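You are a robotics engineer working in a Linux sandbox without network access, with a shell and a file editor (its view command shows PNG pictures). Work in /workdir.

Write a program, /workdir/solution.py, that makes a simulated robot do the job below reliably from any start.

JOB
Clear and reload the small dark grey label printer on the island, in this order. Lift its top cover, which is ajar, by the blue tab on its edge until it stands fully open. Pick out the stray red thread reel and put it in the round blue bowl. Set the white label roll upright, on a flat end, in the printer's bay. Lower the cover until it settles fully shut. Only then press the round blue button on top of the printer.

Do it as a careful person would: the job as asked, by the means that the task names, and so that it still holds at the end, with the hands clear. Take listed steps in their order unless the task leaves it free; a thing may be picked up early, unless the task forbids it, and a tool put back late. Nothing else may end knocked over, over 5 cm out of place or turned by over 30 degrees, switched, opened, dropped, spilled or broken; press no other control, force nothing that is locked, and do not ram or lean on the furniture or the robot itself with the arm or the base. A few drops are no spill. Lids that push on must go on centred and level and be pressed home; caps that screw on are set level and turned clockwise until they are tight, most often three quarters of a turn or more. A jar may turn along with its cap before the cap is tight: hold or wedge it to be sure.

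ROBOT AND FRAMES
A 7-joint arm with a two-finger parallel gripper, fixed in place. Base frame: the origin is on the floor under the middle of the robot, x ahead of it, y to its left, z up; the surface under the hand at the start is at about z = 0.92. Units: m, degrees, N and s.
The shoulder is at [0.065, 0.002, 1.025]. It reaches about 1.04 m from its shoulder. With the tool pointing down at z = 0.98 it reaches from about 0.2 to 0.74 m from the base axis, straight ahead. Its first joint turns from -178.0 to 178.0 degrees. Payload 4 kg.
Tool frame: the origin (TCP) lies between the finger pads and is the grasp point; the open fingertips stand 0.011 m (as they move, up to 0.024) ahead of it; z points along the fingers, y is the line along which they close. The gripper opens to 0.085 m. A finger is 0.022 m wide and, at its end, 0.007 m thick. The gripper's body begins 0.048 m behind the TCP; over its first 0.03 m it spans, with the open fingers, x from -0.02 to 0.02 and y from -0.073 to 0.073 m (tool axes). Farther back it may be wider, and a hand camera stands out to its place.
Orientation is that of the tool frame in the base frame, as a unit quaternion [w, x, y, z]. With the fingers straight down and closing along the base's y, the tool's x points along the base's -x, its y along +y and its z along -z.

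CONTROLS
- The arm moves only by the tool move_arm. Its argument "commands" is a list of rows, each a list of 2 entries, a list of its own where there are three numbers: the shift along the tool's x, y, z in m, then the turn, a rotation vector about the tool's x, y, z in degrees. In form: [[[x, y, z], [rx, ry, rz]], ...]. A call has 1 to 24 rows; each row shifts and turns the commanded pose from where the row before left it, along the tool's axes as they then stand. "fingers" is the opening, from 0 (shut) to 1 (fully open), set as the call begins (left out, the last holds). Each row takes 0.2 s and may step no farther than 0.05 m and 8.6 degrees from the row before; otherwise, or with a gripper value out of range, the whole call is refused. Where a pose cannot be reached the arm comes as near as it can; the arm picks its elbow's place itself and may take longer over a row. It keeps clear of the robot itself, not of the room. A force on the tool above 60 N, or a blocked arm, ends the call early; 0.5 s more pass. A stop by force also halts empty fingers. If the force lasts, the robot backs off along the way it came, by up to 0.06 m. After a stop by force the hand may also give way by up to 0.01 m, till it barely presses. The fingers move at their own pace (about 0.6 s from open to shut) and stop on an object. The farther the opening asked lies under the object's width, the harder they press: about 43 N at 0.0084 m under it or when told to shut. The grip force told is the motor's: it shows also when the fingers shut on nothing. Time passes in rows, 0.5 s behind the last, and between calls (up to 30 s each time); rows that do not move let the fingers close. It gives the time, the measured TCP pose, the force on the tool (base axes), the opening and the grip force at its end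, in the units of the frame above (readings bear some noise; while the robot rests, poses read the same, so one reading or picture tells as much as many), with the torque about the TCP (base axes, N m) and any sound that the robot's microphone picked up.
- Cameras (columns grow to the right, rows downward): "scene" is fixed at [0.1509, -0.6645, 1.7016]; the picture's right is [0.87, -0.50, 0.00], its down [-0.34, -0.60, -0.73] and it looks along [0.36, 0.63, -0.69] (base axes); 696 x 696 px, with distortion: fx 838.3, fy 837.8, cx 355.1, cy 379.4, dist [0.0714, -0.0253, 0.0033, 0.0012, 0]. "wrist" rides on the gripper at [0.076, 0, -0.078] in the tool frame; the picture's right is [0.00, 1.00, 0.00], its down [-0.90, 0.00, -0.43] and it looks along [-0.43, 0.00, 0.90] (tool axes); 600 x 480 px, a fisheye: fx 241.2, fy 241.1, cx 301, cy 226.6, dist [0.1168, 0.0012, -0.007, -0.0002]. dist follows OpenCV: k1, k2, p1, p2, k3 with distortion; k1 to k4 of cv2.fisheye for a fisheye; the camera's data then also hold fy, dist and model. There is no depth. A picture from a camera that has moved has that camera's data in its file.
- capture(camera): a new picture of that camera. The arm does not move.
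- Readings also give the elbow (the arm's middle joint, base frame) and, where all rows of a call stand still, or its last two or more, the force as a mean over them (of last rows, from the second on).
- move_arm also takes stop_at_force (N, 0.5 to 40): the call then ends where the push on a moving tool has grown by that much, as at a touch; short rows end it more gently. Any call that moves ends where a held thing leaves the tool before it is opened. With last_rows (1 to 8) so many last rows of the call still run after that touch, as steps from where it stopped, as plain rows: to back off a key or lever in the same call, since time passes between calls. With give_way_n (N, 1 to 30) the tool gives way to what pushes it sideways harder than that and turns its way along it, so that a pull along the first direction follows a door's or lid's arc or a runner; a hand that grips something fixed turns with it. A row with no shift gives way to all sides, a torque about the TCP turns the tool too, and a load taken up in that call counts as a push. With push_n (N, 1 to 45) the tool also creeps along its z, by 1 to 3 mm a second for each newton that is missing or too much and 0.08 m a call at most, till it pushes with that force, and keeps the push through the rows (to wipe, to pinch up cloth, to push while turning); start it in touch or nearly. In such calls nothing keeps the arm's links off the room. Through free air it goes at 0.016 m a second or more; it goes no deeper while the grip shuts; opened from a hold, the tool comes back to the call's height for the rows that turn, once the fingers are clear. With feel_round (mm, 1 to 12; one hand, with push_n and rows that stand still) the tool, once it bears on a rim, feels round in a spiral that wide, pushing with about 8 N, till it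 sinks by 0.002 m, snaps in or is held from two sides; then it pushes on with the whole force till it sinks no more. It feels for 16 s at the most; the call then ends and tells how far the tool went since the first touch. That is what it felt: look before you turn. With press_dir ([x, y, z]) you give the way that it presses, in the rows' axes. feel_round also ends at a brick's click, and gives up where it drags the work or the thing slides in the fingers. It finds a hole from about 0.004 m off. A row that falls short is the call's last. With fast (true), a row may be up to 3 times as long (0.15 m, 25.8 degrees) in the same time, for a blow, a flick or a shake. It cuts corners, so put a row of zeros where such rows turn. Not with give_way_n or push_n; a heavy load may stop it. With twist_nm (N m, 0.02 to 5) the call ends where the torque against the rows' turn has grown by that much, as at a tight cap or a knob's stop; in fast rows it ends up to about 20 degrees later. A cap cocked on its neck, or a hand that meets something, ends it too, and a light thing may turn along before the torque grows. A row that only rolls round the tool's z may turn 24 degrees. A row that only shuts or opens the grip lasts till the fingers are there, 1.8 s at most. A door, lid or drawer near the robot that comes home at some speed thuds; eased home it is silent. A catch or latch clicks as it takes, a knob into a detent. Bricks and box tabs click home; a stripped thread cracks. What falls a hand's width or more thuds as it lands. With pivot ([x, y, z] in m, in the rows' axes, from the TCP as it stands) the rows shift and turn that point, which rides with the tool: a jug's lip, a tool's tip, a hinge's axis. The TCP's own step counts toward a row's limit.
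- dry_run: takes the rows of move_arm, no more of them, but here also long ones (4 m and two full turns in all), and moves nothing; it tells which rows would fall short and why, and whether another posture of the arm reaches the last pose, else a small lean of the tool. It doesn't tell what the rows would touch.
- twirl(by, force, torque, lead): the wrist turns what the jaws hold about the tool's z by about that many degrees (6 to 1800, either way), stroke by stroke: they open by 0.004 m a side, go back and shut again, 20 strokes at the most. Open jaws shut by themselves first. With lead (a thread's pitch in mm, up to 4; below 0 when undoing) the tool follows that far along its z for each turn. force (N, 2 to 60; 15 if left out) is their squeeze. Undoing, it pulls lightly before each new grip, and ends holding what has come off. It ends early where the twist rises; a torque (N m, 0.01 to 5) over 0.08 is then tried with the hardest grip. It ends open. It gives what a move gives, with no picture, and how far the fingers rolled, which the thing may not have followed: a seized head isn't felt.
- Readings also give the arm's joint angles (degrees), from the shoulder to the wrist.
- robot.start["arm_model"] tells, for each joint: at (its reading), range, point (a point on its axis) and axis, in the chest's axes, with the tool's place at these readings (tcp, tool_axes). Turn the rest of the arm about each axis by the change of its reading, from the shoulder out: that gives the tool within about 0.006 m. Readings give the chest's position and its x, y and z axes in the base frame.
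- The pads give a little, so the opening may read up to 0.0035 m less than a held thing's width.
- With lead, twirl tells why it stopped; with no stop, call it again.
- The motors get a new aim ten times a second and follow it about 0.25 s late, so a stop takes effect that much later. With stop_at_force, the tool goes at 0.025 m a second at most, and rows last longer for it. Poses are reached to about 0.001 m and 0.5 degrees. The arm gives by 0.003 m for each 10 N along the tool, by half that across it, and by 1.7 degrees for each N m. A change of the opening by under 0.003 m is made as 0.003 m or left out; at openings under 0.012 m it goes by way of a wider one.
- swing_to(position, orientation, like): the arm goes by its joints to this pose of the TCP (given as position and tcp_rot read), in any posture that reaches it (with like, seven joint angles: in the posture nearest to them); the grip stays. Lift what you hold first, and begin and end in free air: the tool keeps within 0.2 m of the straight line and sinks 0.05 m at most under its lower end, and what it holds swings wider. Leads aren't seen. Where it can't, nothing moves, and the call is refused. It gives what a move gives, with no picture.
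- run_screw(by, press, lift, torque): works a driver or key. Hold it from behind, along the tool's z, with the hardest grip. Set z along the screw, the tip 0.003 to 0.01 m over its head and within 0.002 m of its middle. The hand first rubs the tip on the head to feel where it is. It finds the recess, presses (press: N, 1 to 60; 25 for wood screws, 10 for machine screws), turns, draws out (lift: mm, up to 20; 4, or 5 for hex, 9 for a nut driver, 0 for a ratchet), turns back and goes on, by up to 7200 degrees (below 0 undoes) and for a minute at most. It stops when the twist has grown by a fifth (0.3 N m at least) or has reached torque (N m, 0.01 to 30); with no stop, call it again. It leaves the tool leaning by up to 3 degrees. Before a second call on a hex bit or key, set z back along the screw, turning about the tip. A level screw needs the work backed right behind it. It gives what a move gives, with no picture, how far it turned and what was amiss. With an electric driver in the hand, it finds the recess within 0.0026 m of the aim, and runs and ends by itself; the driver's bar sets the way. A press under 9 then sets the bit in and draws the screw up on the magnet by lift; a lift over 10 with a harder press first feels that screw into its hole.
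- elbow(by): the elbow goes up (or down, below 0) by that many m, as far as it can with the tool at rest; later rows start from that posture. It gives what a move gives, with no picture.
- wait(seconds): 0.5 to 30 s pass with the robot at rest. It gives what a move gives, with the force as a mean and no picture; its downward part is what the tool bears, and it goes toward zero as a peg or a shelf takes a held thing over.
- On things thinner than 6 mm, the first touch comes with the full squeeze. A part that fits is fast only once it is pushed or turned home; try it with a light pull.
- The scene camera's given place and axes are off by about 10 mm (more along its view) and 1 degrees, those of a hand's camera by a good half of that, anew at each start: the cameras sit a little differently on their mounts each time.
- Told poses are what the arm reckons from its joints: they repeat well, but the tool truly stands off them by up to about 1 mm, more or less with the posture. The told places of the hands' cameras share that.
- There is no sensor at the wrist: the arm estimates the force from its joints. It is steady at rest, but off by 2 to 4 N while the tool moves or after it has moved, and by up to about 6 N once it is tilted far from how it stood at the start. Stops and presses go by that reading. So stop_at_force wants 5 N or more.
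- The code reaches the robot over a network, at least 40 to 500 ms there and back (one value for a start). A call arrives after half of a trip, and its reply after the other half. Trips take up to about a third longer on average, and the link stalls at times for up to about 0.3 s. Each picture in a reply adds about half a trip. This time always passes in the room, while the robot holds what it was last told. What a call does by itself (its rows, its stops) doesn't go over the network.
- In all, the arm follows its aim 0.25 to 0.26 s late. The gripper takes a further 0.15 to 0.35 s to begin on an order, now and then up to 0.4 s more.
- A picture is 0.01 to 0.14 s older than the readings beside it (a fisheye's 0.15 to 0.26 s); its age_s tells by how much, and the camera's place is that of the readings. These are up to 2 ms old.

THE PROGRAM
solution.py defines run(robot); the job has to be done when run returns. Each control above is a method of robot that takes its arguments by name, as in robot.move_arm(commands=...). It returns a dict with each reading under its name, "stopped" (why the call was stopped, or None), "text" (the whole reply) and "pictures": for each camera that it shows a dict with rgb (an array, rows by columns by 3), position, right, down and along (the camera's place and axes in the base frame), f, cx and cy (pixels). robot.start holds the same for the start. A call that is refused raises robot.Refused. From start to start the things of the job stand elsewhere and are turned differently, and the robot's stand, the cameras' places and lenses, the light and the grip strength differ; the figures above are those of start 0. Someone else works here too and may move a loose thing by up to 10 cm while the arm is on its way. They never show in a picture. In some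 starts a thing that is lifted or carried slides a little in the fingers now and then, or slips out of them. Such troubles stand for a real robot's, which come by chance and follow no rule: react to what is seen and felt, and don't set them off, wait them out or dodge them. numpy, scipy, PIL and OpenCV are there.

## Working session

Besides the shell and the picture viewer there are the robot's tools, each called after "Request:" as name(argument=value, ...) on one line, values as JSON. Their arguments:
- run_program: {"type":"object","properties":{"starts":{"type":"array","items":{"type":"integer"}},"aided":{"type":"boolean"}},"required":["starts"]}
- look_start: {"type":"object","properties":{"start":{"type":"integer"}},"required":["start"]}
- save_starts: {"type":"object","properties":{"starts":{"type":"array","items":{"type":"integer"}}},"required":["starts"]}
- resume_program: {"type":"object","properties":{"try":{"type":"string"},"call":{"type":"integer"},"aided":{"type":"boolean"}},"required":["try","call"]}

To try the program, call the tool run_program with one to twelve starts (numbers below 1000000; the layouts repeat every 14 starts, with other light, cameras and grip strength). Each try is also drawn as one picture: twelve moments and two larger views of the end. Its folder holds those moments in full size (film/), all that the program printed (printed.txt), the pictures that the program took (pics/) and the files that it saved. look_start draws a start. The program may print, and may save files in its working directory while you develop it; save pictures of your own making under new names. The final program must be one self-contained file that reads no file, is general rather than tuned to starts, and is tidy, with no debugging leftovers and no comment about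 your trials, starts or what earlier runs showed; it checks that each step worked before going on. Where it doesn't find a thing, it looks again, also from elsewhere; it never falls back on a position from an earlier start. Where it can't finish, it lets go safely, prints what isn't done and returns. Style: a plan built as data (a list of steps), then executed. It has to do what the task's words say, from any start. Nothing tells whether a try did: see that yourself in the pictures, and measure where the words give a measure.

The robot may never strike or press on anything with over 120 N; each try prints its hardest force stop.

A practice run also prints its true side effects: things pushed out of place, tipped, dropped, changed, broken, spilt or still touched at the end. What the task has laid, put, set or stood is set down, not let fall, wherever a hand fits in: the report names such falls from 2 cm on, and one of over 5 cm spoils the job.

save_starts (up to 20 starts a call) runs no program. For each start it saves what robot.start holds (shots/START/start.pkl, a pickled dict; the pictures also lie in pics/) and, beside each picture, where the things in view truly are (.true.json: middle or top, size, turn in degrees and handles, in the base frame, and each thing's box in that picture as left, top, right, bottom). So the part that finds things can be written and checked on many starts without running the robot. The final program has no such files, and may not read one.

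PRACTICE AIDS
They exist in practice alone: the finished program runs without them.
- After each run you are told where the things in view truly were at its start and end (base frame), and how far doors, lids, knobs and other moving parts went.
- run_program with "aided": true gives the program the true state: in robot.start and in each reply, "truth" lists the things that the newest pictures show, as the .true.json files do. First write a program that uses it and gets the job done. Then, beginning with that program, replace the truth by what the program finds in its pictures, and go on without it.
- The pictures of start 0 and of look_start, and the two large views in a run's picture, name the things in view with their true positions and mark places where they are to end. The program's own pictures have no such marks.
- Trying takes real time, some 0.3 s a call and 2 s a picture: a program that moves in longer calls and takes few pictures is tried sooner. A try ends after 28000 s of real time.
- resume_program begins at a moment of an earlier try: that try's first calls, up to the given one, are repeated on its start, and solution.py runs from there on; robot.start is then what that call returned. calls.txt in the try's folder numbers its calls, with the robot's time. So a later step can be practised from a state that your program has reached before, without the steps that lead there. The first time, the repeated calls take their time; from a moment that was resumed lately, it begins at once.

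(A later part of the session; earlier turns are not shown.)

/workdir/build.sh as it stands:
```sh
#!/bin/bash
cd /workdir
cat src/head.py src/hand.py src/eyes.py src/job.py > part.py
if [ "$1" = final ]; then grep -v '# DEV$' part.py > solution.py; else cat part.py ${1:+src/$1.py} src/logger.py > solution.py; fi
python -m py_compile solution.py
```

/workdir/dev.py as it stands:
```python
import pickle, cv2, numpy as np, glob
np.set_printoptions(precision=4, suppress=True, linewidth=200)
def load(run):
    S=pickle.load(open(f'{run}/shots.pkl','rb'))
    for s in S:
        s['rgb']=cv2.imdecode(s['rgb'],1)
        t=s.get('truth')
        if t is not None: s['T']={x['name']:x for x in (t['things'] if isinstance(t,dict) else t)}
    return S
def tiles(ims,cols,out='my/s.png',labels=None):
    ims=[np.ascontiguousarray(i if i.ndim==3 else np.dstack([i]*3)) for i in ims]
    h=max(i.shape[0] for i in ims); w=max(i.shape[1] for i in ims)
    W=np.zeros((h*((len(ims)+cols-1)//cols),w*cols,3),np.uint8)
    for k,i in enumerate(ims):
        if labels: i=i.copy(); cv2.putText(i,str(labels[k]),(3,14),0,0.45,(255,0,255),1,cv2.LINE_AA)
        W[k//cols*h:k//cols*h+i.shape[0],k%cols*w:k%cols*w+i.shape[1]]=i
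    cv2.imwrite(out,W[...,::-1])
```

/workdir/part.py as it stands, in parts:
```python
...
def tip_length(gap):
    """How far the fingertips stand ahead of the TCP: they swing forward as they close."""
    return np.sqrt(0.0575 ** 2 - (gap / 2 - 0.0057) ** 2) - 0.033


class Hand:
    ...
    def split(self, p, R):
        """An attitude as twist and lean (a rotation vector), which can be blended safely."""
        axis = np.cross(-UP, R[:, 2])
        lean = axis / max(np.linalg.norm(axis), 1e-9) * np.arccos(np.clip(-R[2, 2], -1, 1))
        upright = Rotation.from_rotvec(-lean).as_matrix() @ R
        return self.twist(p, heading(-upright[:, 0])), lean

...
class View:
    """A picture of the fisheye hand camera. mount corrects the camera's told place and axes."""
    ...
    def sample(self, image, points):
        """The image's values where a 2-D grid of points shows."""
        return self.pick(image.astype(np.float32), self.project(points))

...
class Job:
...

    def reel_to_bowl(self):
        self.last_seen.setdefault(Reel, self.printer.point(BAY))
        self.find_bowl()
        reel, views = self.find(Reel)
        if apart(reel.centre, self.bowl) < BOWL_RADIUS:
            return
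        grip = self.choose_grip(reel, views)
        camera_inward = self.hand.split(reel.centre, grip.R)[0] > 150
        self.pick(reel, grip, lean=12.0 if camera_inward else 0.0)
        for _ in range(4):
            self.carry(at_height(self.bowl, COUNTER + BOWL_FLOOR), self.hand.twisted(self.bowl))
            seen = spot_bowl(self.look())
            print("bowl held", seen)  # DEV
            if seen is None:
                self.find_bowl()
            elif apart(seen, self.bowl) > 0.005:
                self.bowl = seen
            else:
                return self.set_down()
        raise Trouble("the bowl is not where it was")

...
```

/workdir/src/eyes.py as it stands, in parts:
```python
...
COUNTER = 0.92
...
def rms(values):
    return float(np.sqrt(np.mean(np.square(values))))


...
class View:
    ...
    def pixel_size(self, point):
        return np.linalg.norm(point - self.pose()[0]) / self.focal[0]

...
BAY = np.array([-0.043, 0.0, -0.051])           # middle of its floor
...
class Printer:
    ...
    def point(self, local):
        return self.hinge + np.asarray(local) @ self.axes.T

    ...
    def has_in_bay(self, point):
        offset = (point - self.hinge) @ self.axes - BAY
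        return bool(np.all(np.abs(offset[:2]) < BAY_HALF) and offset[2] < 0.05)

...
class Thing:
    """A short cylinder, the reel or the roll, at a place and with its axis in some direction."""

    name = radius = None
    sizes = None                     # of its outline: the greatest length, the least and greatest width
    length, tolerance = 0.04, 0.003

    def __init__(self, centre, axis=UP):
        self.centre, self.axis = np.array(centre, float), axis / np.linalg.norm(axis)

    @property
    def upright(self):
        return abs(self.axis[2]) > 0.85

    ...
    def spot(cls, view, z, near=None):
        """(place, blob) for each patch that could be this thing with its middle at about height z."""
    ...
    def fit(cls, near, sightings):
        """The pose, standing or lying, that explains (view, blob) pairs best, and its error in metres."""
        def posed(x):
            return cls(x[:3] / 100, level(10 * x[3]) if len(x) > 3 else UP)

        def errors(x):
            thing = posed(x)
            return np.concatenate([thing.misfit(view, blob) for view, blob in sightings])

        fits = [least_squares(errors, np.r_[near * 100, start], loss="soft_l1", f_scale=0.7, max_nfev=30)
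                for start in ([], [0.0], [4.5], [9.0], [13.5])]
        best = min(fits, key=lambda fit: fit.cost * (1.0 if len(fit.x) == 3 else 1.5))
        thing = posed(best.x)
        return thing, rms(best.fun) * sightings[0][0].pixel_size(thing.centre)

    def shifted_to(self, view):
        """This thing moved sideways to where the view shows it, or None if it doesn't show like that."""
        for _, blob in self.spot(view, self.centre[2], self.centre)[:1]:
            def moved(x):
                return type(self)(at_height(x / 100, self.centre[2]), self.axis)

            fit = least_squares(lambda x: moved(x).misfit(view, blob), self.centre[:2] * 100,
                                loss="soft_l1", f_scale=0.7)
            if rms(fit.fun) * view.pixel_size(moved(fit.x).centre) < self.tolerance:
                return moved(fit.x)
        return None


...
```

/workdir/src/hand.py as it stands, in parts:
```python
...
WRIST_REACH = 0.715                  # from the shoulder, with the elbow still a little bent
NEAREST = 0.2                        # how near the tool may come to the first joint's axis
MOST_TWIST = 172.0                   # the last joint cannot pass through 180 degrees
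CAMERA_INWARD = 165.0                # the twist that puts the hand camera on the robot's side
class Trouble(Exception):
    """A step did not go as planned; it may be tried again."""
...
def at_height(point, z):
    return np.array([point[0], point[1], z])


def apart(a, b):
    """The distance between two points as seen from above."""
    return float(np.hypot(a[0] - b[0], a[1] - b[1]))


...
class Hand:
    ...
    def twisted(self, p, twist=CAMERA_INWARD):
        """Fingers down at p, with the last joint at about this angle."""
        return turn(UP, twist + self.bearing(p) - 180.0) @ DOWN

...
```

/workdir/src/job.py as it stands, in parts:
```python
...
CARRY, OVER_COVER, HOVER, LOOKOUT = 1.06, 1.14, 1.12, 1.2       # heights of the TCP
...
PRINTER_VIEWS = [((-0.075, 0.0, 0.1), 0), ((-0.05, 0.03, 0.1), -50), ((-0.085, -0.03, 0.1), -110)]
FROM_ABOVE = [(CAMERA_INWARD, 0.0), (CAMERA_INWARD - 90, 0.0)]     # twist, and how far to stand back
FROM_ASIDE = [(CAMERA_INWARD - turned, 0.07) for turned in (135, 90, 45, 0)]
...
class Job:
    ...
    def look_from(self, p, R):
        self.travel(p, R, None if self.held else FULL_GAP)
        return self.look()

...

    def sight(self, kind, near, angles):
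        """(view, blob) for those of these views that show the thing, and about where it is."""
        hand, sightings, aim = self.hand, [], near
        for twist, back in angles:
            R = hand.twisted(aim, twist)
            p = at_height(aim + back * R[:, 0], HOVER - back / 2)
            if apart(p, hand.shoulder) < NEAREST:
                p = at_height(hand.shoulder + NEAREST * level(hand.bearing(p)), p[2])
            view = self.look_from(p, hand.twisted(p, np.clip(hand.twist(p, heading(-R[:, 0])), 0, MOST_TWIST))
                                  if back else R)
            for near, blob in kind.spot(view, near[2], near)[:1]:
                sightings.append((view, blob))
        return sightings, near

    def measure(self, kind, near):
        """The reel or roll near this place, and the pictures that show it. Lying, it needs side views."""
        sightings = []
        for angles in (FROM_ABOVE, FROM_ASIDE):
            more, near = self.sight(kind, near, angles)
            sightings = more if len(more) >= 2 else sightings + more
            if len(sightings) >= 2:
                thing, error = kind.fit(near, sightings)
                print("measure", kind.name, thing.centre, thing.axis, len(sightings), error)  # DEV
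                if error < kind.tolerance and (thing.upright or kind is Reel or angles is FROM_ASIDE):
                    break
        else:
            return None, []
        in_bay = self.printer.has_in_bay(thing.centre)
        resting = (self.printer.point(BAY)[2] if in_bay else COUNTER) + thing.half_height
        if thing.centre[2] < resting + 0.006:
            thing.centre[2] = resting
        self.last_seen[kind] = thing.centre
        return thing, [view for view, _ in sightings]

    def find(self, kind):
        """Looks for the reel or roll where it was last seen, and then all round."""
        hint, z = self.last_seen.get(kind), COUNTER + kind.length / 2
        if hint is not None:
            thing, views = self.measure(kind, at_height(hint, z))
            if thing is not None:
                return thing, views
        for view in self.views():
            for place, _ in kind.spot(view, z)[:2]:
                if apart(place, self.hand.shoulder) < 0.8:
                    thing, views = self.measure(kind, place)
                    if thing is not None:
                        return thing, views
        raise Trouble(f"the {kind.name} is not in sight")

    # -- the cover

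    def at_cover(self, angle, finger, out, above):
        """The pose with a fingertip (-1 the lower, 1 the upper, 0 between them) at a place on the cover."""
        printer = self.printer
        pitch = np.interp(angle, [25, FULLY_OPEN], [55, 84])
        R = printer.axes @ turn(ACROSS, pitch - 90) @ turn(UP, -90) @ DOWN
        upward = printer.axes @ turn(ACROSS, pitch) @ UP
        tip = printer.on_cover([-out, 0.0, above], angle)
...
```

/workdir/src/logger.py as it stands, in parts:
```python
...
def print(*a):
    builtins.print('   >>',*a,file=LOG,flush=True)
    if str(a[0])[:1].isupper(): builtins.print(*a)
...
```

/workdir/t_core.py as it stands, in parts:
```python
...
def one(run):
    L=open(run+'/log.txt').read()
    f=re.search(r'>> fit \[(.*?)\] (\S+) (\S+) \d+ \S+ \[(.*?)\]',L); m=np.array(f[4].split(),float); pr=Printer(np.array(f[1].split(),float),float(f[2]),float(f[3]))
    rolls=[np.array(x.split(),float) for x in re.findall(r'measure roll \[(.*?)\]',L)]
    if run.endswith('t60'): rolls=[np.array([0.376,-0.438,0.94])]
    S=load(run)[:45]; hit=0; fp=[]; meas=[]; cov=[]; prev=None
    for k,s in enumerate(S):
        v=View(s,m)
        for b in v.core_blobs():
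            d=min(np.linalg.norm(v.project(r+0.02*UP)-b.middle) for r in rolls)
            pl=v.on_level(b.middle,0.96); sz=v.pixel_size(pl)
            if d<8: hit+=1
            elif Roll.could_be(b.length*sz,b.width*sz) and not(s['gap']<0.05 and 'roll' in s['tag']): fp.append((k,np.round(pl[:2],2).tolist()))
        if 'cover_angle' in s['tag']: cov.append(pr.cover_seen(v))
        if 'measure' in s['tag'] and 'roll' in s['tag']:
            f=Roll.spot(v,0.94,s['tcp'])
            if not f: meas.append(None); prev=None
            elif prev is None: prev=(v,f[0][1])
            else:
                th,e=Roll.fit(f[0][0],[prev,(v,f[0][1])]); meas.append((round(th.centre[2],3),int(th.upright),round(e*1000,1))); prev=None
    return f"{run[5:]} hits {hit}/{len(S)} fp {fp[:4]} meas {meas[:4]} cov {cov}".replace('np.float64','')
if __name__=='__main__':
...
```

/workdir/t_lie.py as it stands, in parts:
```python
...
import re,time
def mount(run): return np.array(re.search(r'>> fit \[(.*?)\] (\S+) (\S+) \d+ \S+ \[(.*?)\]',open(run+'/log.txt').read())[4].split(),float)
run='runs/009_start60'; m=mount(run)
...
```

View /workdir/my/s.png

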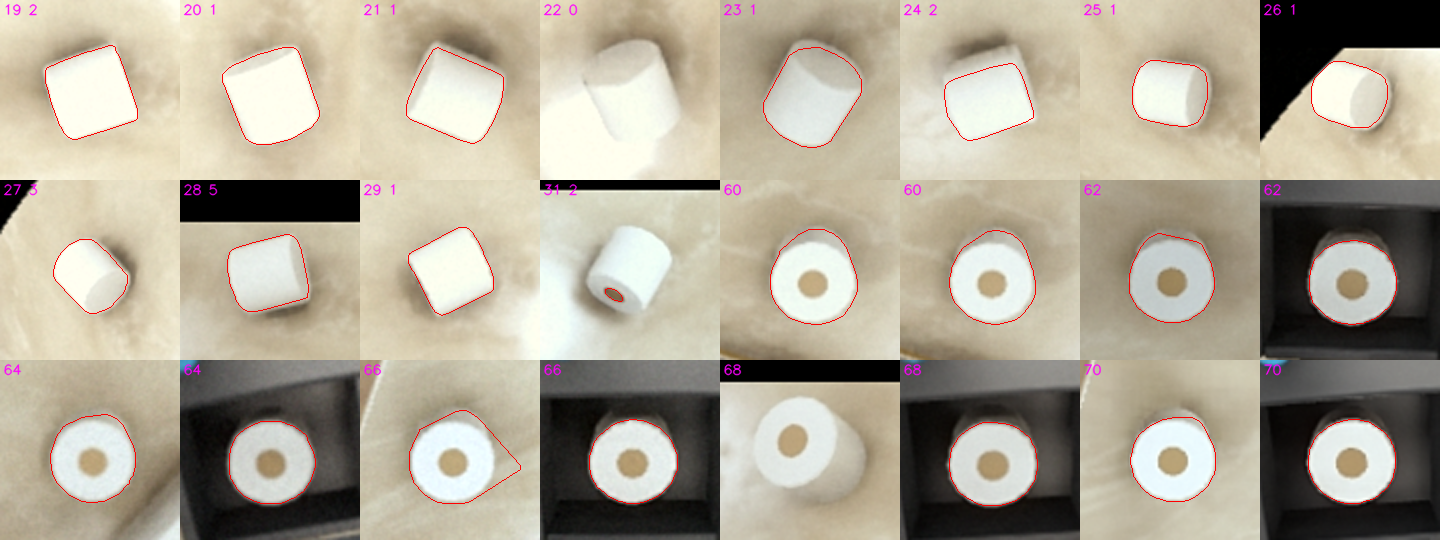

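```bash
cd /workdir; python - <<'E'
s=open('src/eyes.py').read()
s=s.replace('''np.r_[near * 100, start], loss="soft_l1", f_scale=0.7, max_nfev=30)
                for start in ([], [0.0], [4.5], [9.0], [13.5])]
        best = min(fits, key=lambda fit: fit.cost * (1.0 if len(fit.x) == 3 else 1.5))
        thing = posed(best.x)
        return thing, rms(best.fun) * sightings[0][0].pixel_size(thing.centre)
''','''np.r_[near * 100, start], loss="cauchy", f_scale=1.0, max_nfev=30)
                for start in ([], [0.0], [4.5], [9.0], [13.5])]
        best = min(fits, key=lambda fit: fit.cost * (1.0 if len(fit.x) == 3 else 1.15))
        print("costs", [round(f.cost, 1) for f in fits], [round(f.x[-1] * 10) for f in fits[1:]])  # DEV
        thing = posed(best.x)
        return thing, np.median(np.abs(best.fun)) * sightings[0][0].pixel_size(thing.centre)
''')
s=s.replace('''                                loss="soft_l1", f_scale=0.7)
            if rms(fit.fun) * view.pixel_size(moved(fit.x).centre) < self.tolerance:''','''                                loss="soft_l1", f_scale=0.7)
            if np.median(np.abs(fit.fun)) * view.pixel_size(moved(fit.x).centre) < 1.5 * self.tolerance:''')
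s=s.replace("length, tolerance = 0.04, 0.003","length, tolerance = 0.04, 0.002")
open('src/eyes.py','w').write(s)
s=open('src/hand.py').read()
s=s.replace('''NEAREST = 0.2                        # how near the tool may come to the first joint's axis
''','')
open('src/hand.py','w').write(s)
s=open('src/job.py').read()
old=s[s.index('FROM_ABOVE = '):s.index('CAGE = ')]
s=s.replace(old,'')
old=s[s.index('    def sight(self'):s.index('    def find(self, kind):')]
new='''    def measure(self, kind, near):
        """The reel or roll near this place, from two to four pictures, and those pictures."""
        p, sightings = at_height(near, HOVER), []
        for taken, turned in enumerate((0, 90, 135, 45), start=1):
            view = self.look_from(p, self.hand.twisted(p, CAMERA_INWARD - turned))
            for near, blob in kind.spot(view, near[2], near)[:1]:
                sightings.append((view, blob))
            if taken - len(sightings) >= 2:
                break
            if len(sightings) < 2:
                continue
            thing, error = kind.fit(near, sightings)
            floor = self.printer.point(BAY)[2] if self.printer.has_in_bay(thing.centre) else COUNTER
            raised = thing.centre[2] - thing.half_height - floor
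            print("measure", kind.name, thing.centre, thing.axis, len(sightings), error)  # DEV
            if error < kind.tolerance and -0.01 < raised < 0.08:
                thing.centre[2] -= raised if raised < 0.007 else 0.0
                self.last_seen[kind] = thing.centre
                return thing, [view for view, _ in sightings]
        return None, []

'''
s=s.replace(old,new)
old=s[s.index('        for view in self.views():\n            for place'):s.index('        raise Trouble(f"the {kind.name} is not in sight")')]
new='''        for view in self.views():
            for place, blob in kind.spot(view, z):
                if not blob.is_core and kind is Roll and not self.dropped:
                    continue
                if 0.15 < apart(place, self.hand.shoulder) < 0.75 and all(apart(place, p) > 0.04 for p in tried):
                    tried.append(place)
                    thing, views = self.measure(kind, place)
                    if thing is not None:
                        return thing, views
'''
new='''        tried, doubtful = [], []
        for view in chain(self.views(), [None]):
            spotted = [] if view is None else kind.spot(view, z)
            doubtful += [place for place, blob in spotted if not blob.is_core]
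            for place in doubtful if view is None else [place for place, blob in spotted if blob.is_core]:
                if 0.15 < apart(place, self.hand.shoulder) < 0.75 and all(apart(place, p) > 0.04 for p in tried):
                    tried.append(place)
                    thing, views = self.measure(kind, place)
                    if thing is not None:
                        return thing, views
'''
s=s.replace(s[s.index('    def find(self, kind):'):s.index('    # -- the cover')],'''    def leads(self, kind):
        """Places worth a close look: where it was last seen, then what the lookouts show, surest first."""
        z, doubtful = COUNTER + kind.length / 2, []
        if kind in self.last_seen:
            yield at_height(self.last_seen[kind], z)
        for view in self.views():
            spotted = [(place, blob) for place, blob in kind.spot(view, z)
                       if 0.15 < apart(place, self.hand.shoulder) < 0.75]
            yield from (place for place, blob in spotted if blob.is_core)
            doubtful += [place for place, blob in spotted if not blob.is_core]
        yield from sorted(doubtful, key=lambda place: -sum(apart(place, other) < 0.03 for other in doubtful))

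    def find(self, kind):
        tried = []
        for place in self.leads(kind):
            if len(tried) < 6 and all(apart(place, other) > 0.03 for other in tried):
                tried.append(place)
                thing, views = self.measure(kind, place)
                if thing is not None:
                    return thing, views
        raise Trouble(f"the {kind.name} is not in sight")

''')
open('src/job.py','w').write(s)
E
./build.sh lay; python t_lie.py | grep -v costs | tail -16 | cut -c1-100; python t_lie.py | grep costs | head -4 | sed 's/np.float64//g'
```

```text
[19, 20] [-0.2387 -0.8878 -2.3499] 72 False 0.8
[21, 22, 23, 24] [-1.2713 -1.7932 -1.1023] 70 False 1.4
[19, 20, 21, 22, 23, 24] [-0.4932 -1.2391 -1.0966] 72 False 1.4
[25, 31] [ 1.754  -1.2116 -1.8201] 64 False 1.0
runs/008_start60 [0.7 0.  3.7] True 0.5
runs/008_start60 [0.4 0.  4.1] True 0.6
runs/008_start62 [0.  0.1 1.8] True 0.3
runs/008_start62 [-0.3  0.4 -0.9] True 0.6
runs/008_start64 [-0.   0.3  1.6] True 0.4
runs/008_start64 [-0.5  0.6  1.1] True 0.4
runs/008_start66 [0.3 0.2 5.9] True 0.5
runs/008_start66 [-0.2  0.4  0.7] True 0.4
runs/008_start68 1
runs/008_start68 [-0.1  0.3 -0.3] True 0.4
runs/008_start70 [ 0.2 -0.   3.6] True 0.5
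runs/008_start70 [-0.1  0.2  0.3] True 0.3
costs [(29.1), (18.0), (14.4), (14.4), (18.0)] [-16, 72, 72, 164]
costs [(64.3), (64.4), (50.5), (50.5), (64.2)] [-20, 70, 70, 159]
costs [(95.9), (86.5), (67.9), (67.9), (86.5)] [-17, 72, 72, 163]
costs [(31.0), (53.9), (17.5), (17.5), (17.5)] [-22, 64, 64, 64]
```

Request:
run_program(starts=[60,61,62], aided=true)

```text
start 60: the program ran to its end; ended at 253 s after 139 calls; force stops 0; side effects: none; picture: runs/010_start60/film.png
truly, at the start (base frame, m): printer lid middle [0.612, 0.04, 1.001], turned to 25.0 degrees (shut 0.0, open 110.0); red thread reel middle [0.607, 0.04, 0.952], turned 0.0 degrees; dessert coupe middle [0.449, -0.296, 0.948], turned 90.0 degrees; label roll middle [0.376, -0.438, 0.94], turned 86.0 degrees; print button middle [0.544, 0.01, 0.984], slid to -0.0 (shut 0.0, open 0.003); ejector knob middle [0.6, -0.106, 0.978], turned to 0.0 degrees (shut 0.0, open 360.0); module cover middle [0.604, -0.305, 0.972], turned to -0.0 degrees (shut 0.0, open 120.0); ice maker module middle [0.6, -0.22, 0.945], turned 90.0 degrees; right module screw middle [0.63, -0.272, 0.977], turned to -0.0 degrees (shut 0.0, open 1080.0); label printer middle [0.54, 0.04, 0.95], turned -90.0 degrees; left module screw middle [0.63, -0.338, 0.977], turned to -0.0 degrees (shut 0.0, open 1080.0); spare flare nut middle [0.329, -0.535, 0.932], turned -14.0 degrees; spare flare nut middle [0.361, -0.535, 0.932], turned 1.0 degrees; spare flare nut middle [0.392, -0.535, 0.932], turned -10.0 degrees
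truly, at the end (base frame, m): printer lid middle [0.664, 0.04, 1.022], turned to 109.2 degrees (shut 0.0, open 110.0); red thread reel middle [0.607, 0.07, 0.952], turned 3.0 degrees; dessert coupe middle [0.449, -0.296, 0.948], turned 90.0 degrees; label roll middle [0.376, -0.438, 0.94], turned 86.0 degrees; printer roll bay top [0.607, 0.04, 0.932], turned -90.0 degrees; print button middle [0.544, 0.01, 0.984], slid to -0.0 (shut 0.0, open 0.003); label printer middle [0.54, 0.04, 0.95], turned -90.0 degrees; ejector knob middle [0.6, -0.106, 0.978], turned to 0.0 degrees (shut 0.0, open 360.0); label printer plug middle [0.778, 0.17, 0.99], turned -90.0 degrees; label printer cord middle [0.711, 0.135, 0.928]; new water filter middle [0.82, 0.04, 1.005], turned 0.0 degrees; new water filter middle [0.82, -0.03, 1.005], turned 0.0 degrees; battery charger middle [0.6, 0.27, 0.94], turned -90.0 degrees; battery charger plug middle [0.778, 0.275, 0.99], turned -90.0 degrees; new water filter middle [0.82, -0.1, 1.005], turned 0.0 degrees; battery charger cord middle [0.727, 0.279, 0.93]
truly, parts that move: printer lid turns from 0 (shut) to 110 (open) degrees: 25 at the start, 25 to 110 on the way, 109.2 at the end; print button slides from 0 (shut) to 3 (open) mm: -0 at the start, -0 to -0 on the way, -0 at the end; ejector knob turns from 0 (shut) to 360 (open) degrees: 0 at the start, 0 to 0 on the way, 0 at the end; module cover turns from 0 (shut) to 120 (open) degrees: -0 at the start, -0 to -0 on the way, -0 at the end; right module screw turns from 0 (shut) to 1080 (open) degrees: -0 at the start, -0 to -0 on the way, -0 at the end; left module screw turns from 0 (shut) to 1080 (open) degrees: -0 at the start, -0 to -0 on the way, -0 at the end
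Trying to put the reel in the bowl: the reel is not where it was.
Trying to put the reel in the bowl: the reel is not where it was.
Trying to put the reel in the bowl: the reel is not where it was.
Trying to put the reel in the bowl: the reel is not where it was.
Trying to put the reel in the bowl: the reel is not where it was.
Trying to put the reel in the bowl: the reel is not where it was.
Trying to put the reel in the bowl: the reel is not where it was.
Not done: put the reel in the bowl; stand the roll in the bay; lower the cover until it is shut; press the button.

start 61: the program ran to its end; ended at 370 s after 213 calls; force stops 0; side effects: label roll tipped; picture: runs/010_start61/film.png
truly, at the start (base frame, m): printer lid middle [0.612, 0.14, 1.001], turned to 25.0 degrees (shut 0.0, open 110.0); red thread reel middle [0.607, 0.14, 0.952], turned 0.0 degrees; dessert coupe middle [0.6, -0.32, 0.948], turned 0.0 degrees; label roll middle [0.481, -0.348, 0.94], turned 176.0 degrees; printer roll bay top [0.607, 0.14, 0.932], turned -90.0 degrees; print button middle [0.544, 0.11, 0.984], slid to -0.0 (shut 0.0, open 0.003); module cover middle [0.604, -0.205, 0.972], turned to -0.0 degrees (shut 0.0, open 120.0); ejector knob middle [0.6, -0.006, 0.978], turned to 0.0 degrees (shut 0.0, open 360.0); right module screw middle [0.63, -0.172, 0.977], turned to -0.0 degrees (shut 0.0, open 1080.0); ice maker module middle [0.6, -0.12, 0.945], turned 90.0 degrees; left module screw middle [0.63, -0.238, 0.977], turned to -0.0 degrees (shut 0.0, open 1080.0); spare flare nut middle [0.361, -0.435, 0.932], turned 1.0 degrees; spare flare nut middle [0.329, -0.435, 0.932], turned -14.0 degrees; spare flare nut middle [0.392, -0.435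, 0.932], turned -10.0 degrees; label printer middle [0.54, 0.14, 0.95], turned -90.0 degrees; spare flare nut middle [0.361, -0.466, 0.932], turned -8.0 degrees
truly, at the end (base frame, m): printer lid middle [0.608, 0.14, 0.983], turned to -0.0 degrees (shut 0.0, open 110.0); red thread reel middle [0.6, -0.319, 0.946], turned -60.0 degrees; dessert coupe middle [0.6, -0.32, 0.948], turned 0.0 degrees; print button middle [0.544, 0.11, 0.984], slid to -0.0 (shut 0.0, open 0.003); label printer middle [0.54, 0.14, 0.95], turned -90.0 degrees; ejector knob middle [0.6, -0.006, 0.978], turned to 0.0 degrees (shut 0.0, open 360.0); label printer cord middle [0.711, 0.235, 0.928]; label printer plug middle [0.778, 0.27, 0.99], turned -90.0 degrees; new water filter middle [0.82, 0.14, 1.005], turned 0.0 degrees; new water filter middle [0.82, 0.07, 1.005], turned 0.0 degrees; battery charger middle [0.6, 0.37, 0.94], turned -90.0 degrees; new water filter middle [0.82, 0.0, 1.005], turned 0.0 degrees; battery charger plug middle [0.778, 0.375, 0.99], turned -90.0 degrees; steel polish cap middle [0.82, -0.1, 1.142], turned -90.0 degrees; ice maker module middle [0.6, -0.12, 0.945], turned 90.0 degrees; battery charger cord middle [0.727, 0.379, 0.93]
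truly, parts that move: printer lid turns from 0 (shut) to 110 (open) degrees: 25 at the start, -0 to 110 on the way, -0 at the end; print button slides from 0 (shut) to 3 (open) mm: -0 at the start, -0 to 1.7 on the way, -0 at the end; module cover turns from 0 (shut) to 120 (open) degrees: -0 at the start, -0 to -0 on the way, -0 at the end; ejector knob turns from 0 (shut) to 360 (open) degrees: 0 at the start, 0 to 0 on the way, 0 at the end; right module screw turns from 0 (shut) to 1080 (open) degrees: -0 at the start, -0 to -0 on the way, -0 at the end; left module screw turns from 0 (shut) to 1080 (open) degrees: -0 at the start, -0 to -0 on the way, -0 at the end
Laid [ 0.3481 -0.0705  0.942 ] [0.1638 0.9865 0.    ]
Trying to stand the roll in the bay: the roll slipped out of the fingers.

start 62: the program ran to its end; ended at 522 s after 281 calls; force stops 0; side effects: label roll tipped; picture: runs/010_start62/film.png
truly, at the start (base frame, m): printer lid middle [0.562, 0.14, 1.001], turned to 25.0 degrees (shut 0.0, open 110.0); red thread reel middle [0.557, 0.14, 0.952], turned 0.0 degrees; dessert coupe middle [0.499, -0.326, 0.948], turned 90.0 degrees; label roll middle [0.25, -0.097, 0.94], turned 75.0 degrees; printer roll bay top [0.557, 0.14, 0.932], turned -90.0 degrees; print button middle [0.494, 0.11, 0.984], slid to -0.0 (shut 0.0, open 0.003); label printer middle [0.49, 0.14, 0.95], turned -90.0 degrees; ejector knob middle [0.55, -0.006, 0.978], turned to 0.0 degrees (shut 0.0, open 360.0); battery charger middle [0.55, 0.37, 0.94], turned -90.0 degrees; label printer cord middle [0.661, 0.235, 0.928]; label printer plug middle [0.728, 0.27, 0.99], turned -90.0 degrees; new water filter middle [0.77, 0.14, 1.005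], turned 0.0 degrees; ice maker module middle [0.55, -0.12, 0.945], turned 90.0 degrees; new water filter middle [0.77, 0.07, 1.005], turned 0.0 degrees; right module screw middle [0.58, -0.172, 0.977], turned to -0.0 degrees (shut 0.0, open 1080.0)
truly, at the end (base frame, m): printer lid middle [0.558, 0.14, 0.983], turned to -0.0 degrees (shut 0.0, open 110.0); red thread reel middle [0.5, -0.326, 0.946], turned -51.0 degrees; dessert coupe middle [0.499, -0.326, 0.948], turned 91.0 degrees; print button middle [0.494, 0.11, 0.984], slid to -0.0 (shut 0.0, open 0.003); label printer middle [0.49, 0.14, 0.95], turned -90.0 degrees; ejector knob middle [0.55, -0.006, 0.978], turned to 0.0 degrees (shut 0.0, open 360.0); label printer cord middle [0.661, 0.235, 0.928]; label printer plug middle [0.728, 0.27, 0.99], turned -90.0 degrees; new water filter middle [0.77, 0.14, 1.005], turned 0.0 degrees; new water filter middle [0.77, 0.07, 1.005], turned 0.0 degrees; battery charger middle [0.55, 0.37, 0.94], turned -90.0 degrees; new water filter middle [0.77, 0.0, 1.005], turned 0.0 degrees; battery charger plug middle [0.728, 0.375, 0.99], turned -90.0 degrees; steel polish cap middle [0.77, -0.1, 1.142], turned -90.0 degrees; ice maker module middle [0.55, -0.12, 0.945], turned 90.0 degrees; right module screw middle [0.58, -0.172, 0.977], turned to -0.0 degrees (shut 0.0, open 1080.0)
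truly, parts that move: printer lid turns from 0 (shut) to 110 (open) degrees: 25 at the start, -0 to 110 on the way, -0 at the end; print button slides from 0 (shut) to 3 (open) mm: -0 at the start, -0 to 2.2 on the way, -0 at the end; ejector knob turns from 0 (shut) to 360 (open) degrees: 0 at the start, 0 to 0 on the way, 0 at the end; right module screw turns from 0 (shut) to 1080 (open) degrees: -0 at the start, -0 to -0 on the way, -0 at the end; module cover turns from 0 (shut) to 120 (open) degrees: -0 at the start, -0 to -0 on the way, -0 at the end; left module screw turns from 0 (shut) to 1080 (open) degrees: -0 at the start, -0 to -0 on the way, -0 at the end; top island storage drawer slides from 0 (shut) to 455 (open) mm: 0 at the start, 0 to 0 on the way, 0 at the end
Laid [ 0.2835 -0.118   0.942 ] [0.3677 0.9299 0.    ]
Trying to stand the roll in the bay: the fingers didn't get hold of the roll.
Trying to stand the roll in the bay: the roll slipped out of the fingers.
Trying to stand the roll in the bay: the roll slipped out of the fingers.
Trying to stand the roll in the bay: the roll slipped out of the fingers.
Trying to stand the roll in the bay: the roll slipped out of the fingers.
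```

```bash
cd /workdir; grep -E ">> (measure|pick|crowd)" runs/010_start60/log.txt | head -5 | cut -c1-150; echo; sed -n '/Laid/,$p' runs/010_start62/log.txt | grep -E ">> (measure|Try|set_d)|set_gap 3 f=0.[34]|left the|thud" | sed -e 's/ q \[[^]]*\]//' -e 's/ F \[[^]]*\]//' | cut -c1-150 | head -32; echo;  sed -n '/Laid/,$p' runs/010_start61/log.txt | grep -E ">> (measure|Try|set_d)|set_gap 3 f=0.[34]|left the|thud" | sed -e 's/ q \[[^]]*\]//' -e 's/ F \[[^]]*\]//' | cut -c1-150
cat > t_v2.py <<'E'
from dev import *
ims=[];labs=[]
S=load('runs/010_start60'); k=[i for i,s in enumerate(S) if 'pick' in s['tag']]
for i in (k[1]-2,k[1]-1,k[1]): ims.append(S[i]['rgb'][110:350,160:440]); labs.append('60 '+S[i]['tag'][-8:])
for st in (61,62):
    S=load(f'runs/010_start{st}'); s=[s for s in S if 'roll_in_bay' in s['tag']][0]; ims.append(s['rgb'][110:350,160:440]); labs.append(st)
tiles(ims,5,labels=labs)
E
python t_v2.py
```

```text
   >> measure reel [0.6062 0.0709 0.9566] [0. 0. 1.] 2 0.000432634729740446
   >> crowding [0.54, 0.6, 0.6, 0.53, 0.39, 0.2, 0.03, 0.21, 0.41, 0.55, 0.64, 0.65]
   >> pick None
   >> measure reel [0.6064 0.0706 0.9542] [0. 0. 1.] 2 0.0005279818418370187
   >> crowding [0.53, 0.59, 0.59, 0.52, 0.38, 0.19, 0.03, 0.2, 0.4, 0.54, 0.63, 0.64]

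#110 lay_then>pick>set_gap 3 f=0.41 t 191.0 [0.2838, -0.1194, 0.9569] gap 0.0352 0.1 
   >> Trying to stand the roll in the bay: the fingers didn't get hold of the roll.
   >> measure roll [0.2839 0.0006 0.9382] [-0.9488  0.316   0.    ] 2 0.0004140573566384085
#132 lay_then>roll_to_bay>stand_up>pick>set_gap 3 f=0.41 t 233.2 [0.2841, 0.0001, 0.9574] gap 0.0435 36.0 
#134 lay_then>roll_to_bay>stand_up>carry>travel>fly 20 t 240.3 [0.2994, -0.059, 1.0596] gap 0.0325 0.0 heard: thud | stopped in row 20: the held thing
   >> Trying to stand the roll in the bay: the roll slipped out of the fingers.
   >> measure roll [ 0.3051 -0.0449  0.9399] [0.2174 0.9761 0.    ] 2 0.0008486667142246491
#153 lay_then>roll_to_bay>stand_up>pick>set_gap 3 f=0.41 t 275.7 [0.3054, -0.0448, 0.9564] gap 0.0425 29.0 
#154 lay_then>roll_to_bay>stand_up>pick>rise>fly 6 t 277.2 [0.3062, -0.0452, 1.0308] gap 0.0335 0.1 stopped in row 5: the held thing left the tool; th
   >> Trying to stand the roll in the bay: the roll slipped out of the fingers.
   >> measure roll [ 0.2862 -0.0435  0.939 ] [0.1951 0.9808 0.    ] 2 0.0008434551831367098
#173 lay_then>roll_to_bay>stand_up>pick>set_gap 3 f=0.41 t 314.9 [0.2861, -0.0439, 0.9569] gap 0.0432 28.7 
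#174 lay_then>roll_to_bay>stand_up>pick>rise>fly 6 t 317.0 [0.2858, -0.0446, 1.0597] gap 0.034 0.1 heard: thud | stopped in row 6: the held thing left
   >> Trying to stand the roll in the bay: the roll slipped out of the fingers.
   >> measure roll [ 0.2741 -0.0239  0.9395] [0.2266 0.974  0.    ] 2 0.0007366646779989951
#192 lay_then>roll_to_bay>stand_up>pick>set_gap 3 f=0.41 t 352.2 [0.2738, -0.0239, 0.9568] gap 0.0425 29.0 
   >> set_down -0.0009000000000000119 [-0.5, 2.8, 2.3]
   >> measure roll [0.3068 0.1817 0.9384] [0. 0. 1.] 2 0.0005685888199793731
#215 lay_then>roll_to_bay>pick>set_gap 3 f=0.41 t 402.4 [0.3074, 0.1822, 0.961] gap 0.0435 36.2 
#216 lay_then>roll_to_bay>pick>rise>fly 5 t 404.5 [0.3074, 0.1817, 1.0607] gap 0.0325 0.0 heard: thud | stopped in row 5: the held thing left the tool
   >> Trying to stand the roll in the bay: the roll slipped out of the fingers.
   >> measure roll [0.302  0.1852 0.9389] [0. 0. 1.] 2 0.0004885336968030733
#234 lay_then>roll_to_bay>pick>set_gap 3 f=0.41 t 436.1 [0.3021, 0.1852, 0.9628] gap 0.0425 28.8 
   >> set_down 9.999999999987796e-05 [0.9, 1.6, 0.1]
   >> measure roll [0.5568 0.1399 0.9494] [0. 0. 1.] 2 0.0005390454730444696

#102 lay_then>pick>set_gap 3 f=0.41 t 181.2 [0.3487, -0.0708, 0.9574] gap 0.0428 23.4 
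   >> set_down 0.00019999999999997797 [-0.4, 2.8, -0.1]
   >> measure roll [ 0.3458 -0.0572  0.9402] [-0.6724  0.7402  0.    ] 2 0.0008105983632740183
#124 lay_then>roll_to_bay>stand_up>pick>set_gap 3 f=0.41 t 219.5 [0.3457, -0.0572, 0.9572] gap 0.0424 22.8 
   >> set_down -0.0039000000000001256 [0.5, 1.6, -1.3]
   >> measure roll [0.3579 0.125  0.9384] [0. 0. 1.] 2 0.0007090544672764208
#148 lay_then>roll_to_bay>pick>set_gap 3 f=0.41 t 266.5 [0.3635, 0.1263, 0.9618] gap 0.044 23.9 
#150 lay_then>roll_to_bay>carry>travel>fly 13 t 269.8 [0.4573, 0.1314, 1.06] gap 0.0328 0.1 heard: thud | stopped in row 6: the held thing left the to
   >> Trying to stand the roll in the bay: the roll slipped out of the fingers.
   >> measure roll [0.4022 0.1243 0.9409] [0. 0. 1.] 2 0.000612720624598072
#166 lay_then>roll_to_bay>pick>set_gap 3 f=0.41 t 293.6 [0.4097, 0.1258, 0.9632] gap 0.0444 23.7 
   >> set_down -0.0009000000000000119 [0.5, 1.6, 0.5]
   >> measure roll [0.6094 0.1399 0.9511] [0. 0. 1.] 2 0.0002793764220125682
```

View /workdir/my/s.png

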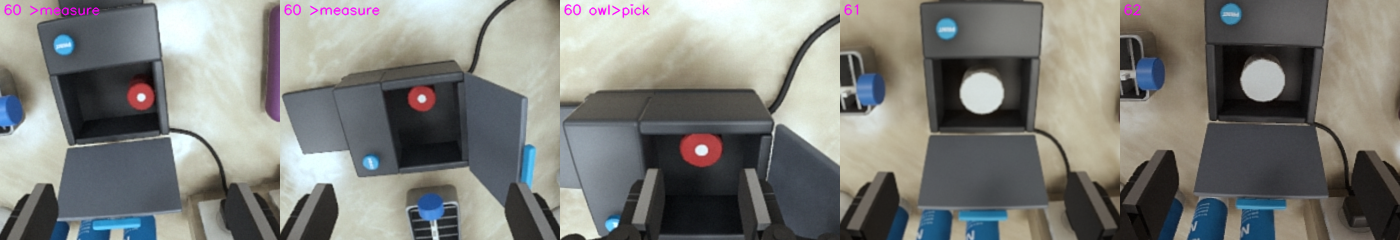

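```bash
cd /workdir; cat > t_prof.py <<'E'
from dev import *
from part import *
import re
ims=[]
for run,sel in (('runs/010_start61','reel_to_bowl'),('runs/010_start61','pick')):
    m=np.array(re.search(r'>> fit \[(.*?)\] (\S+) (\S+) \d+ \S+ \[(.*?)\]',open(run+'/log.txt').read())[4].split(),float)
    S=[s for s in load(run) if s['tag'].endswith(sel)]; s=S[-1]
    v=View(s,m); R=Rotation.from_quat(np.roll(s['quat'],-1)).as_matrix(); gap=s['gap']; tip=tip_length(gap)
    ys=np.arange(0,0.08,0.0002); hs=np.arange(0.1,-0.01,-0.0002)
    Y,H=np.meshgrid(ys,hs); P=np.array(s['tcp'])+np.stack([0*Y+0.011,Y,tip-H],-1)@R.T
    im=(255*(v.sample(v.rgb,P)/255)**0.5).astype(np.uint8)
    for t in np.arange(0,0.051,0.01):
        x=int((gap/2+t)/0.0002); cv2.line(im,(x,0),(x,550),(255,0,0),1)
    for h in np.arange(0,0.1,0.01):
        y=int((0.1-h)/0.0002); cv2.line(im,(0,y),(400,y),(0,160,0),1); cv2.putText(im,f'{h*1000:.0f}',(2,y-2),0,0.4,(255,255,0),1)
    ims.append(im); print(gap)
tiles(ims,2)
E
python t_prof.py
```

```text
0.0272
0.0685
```

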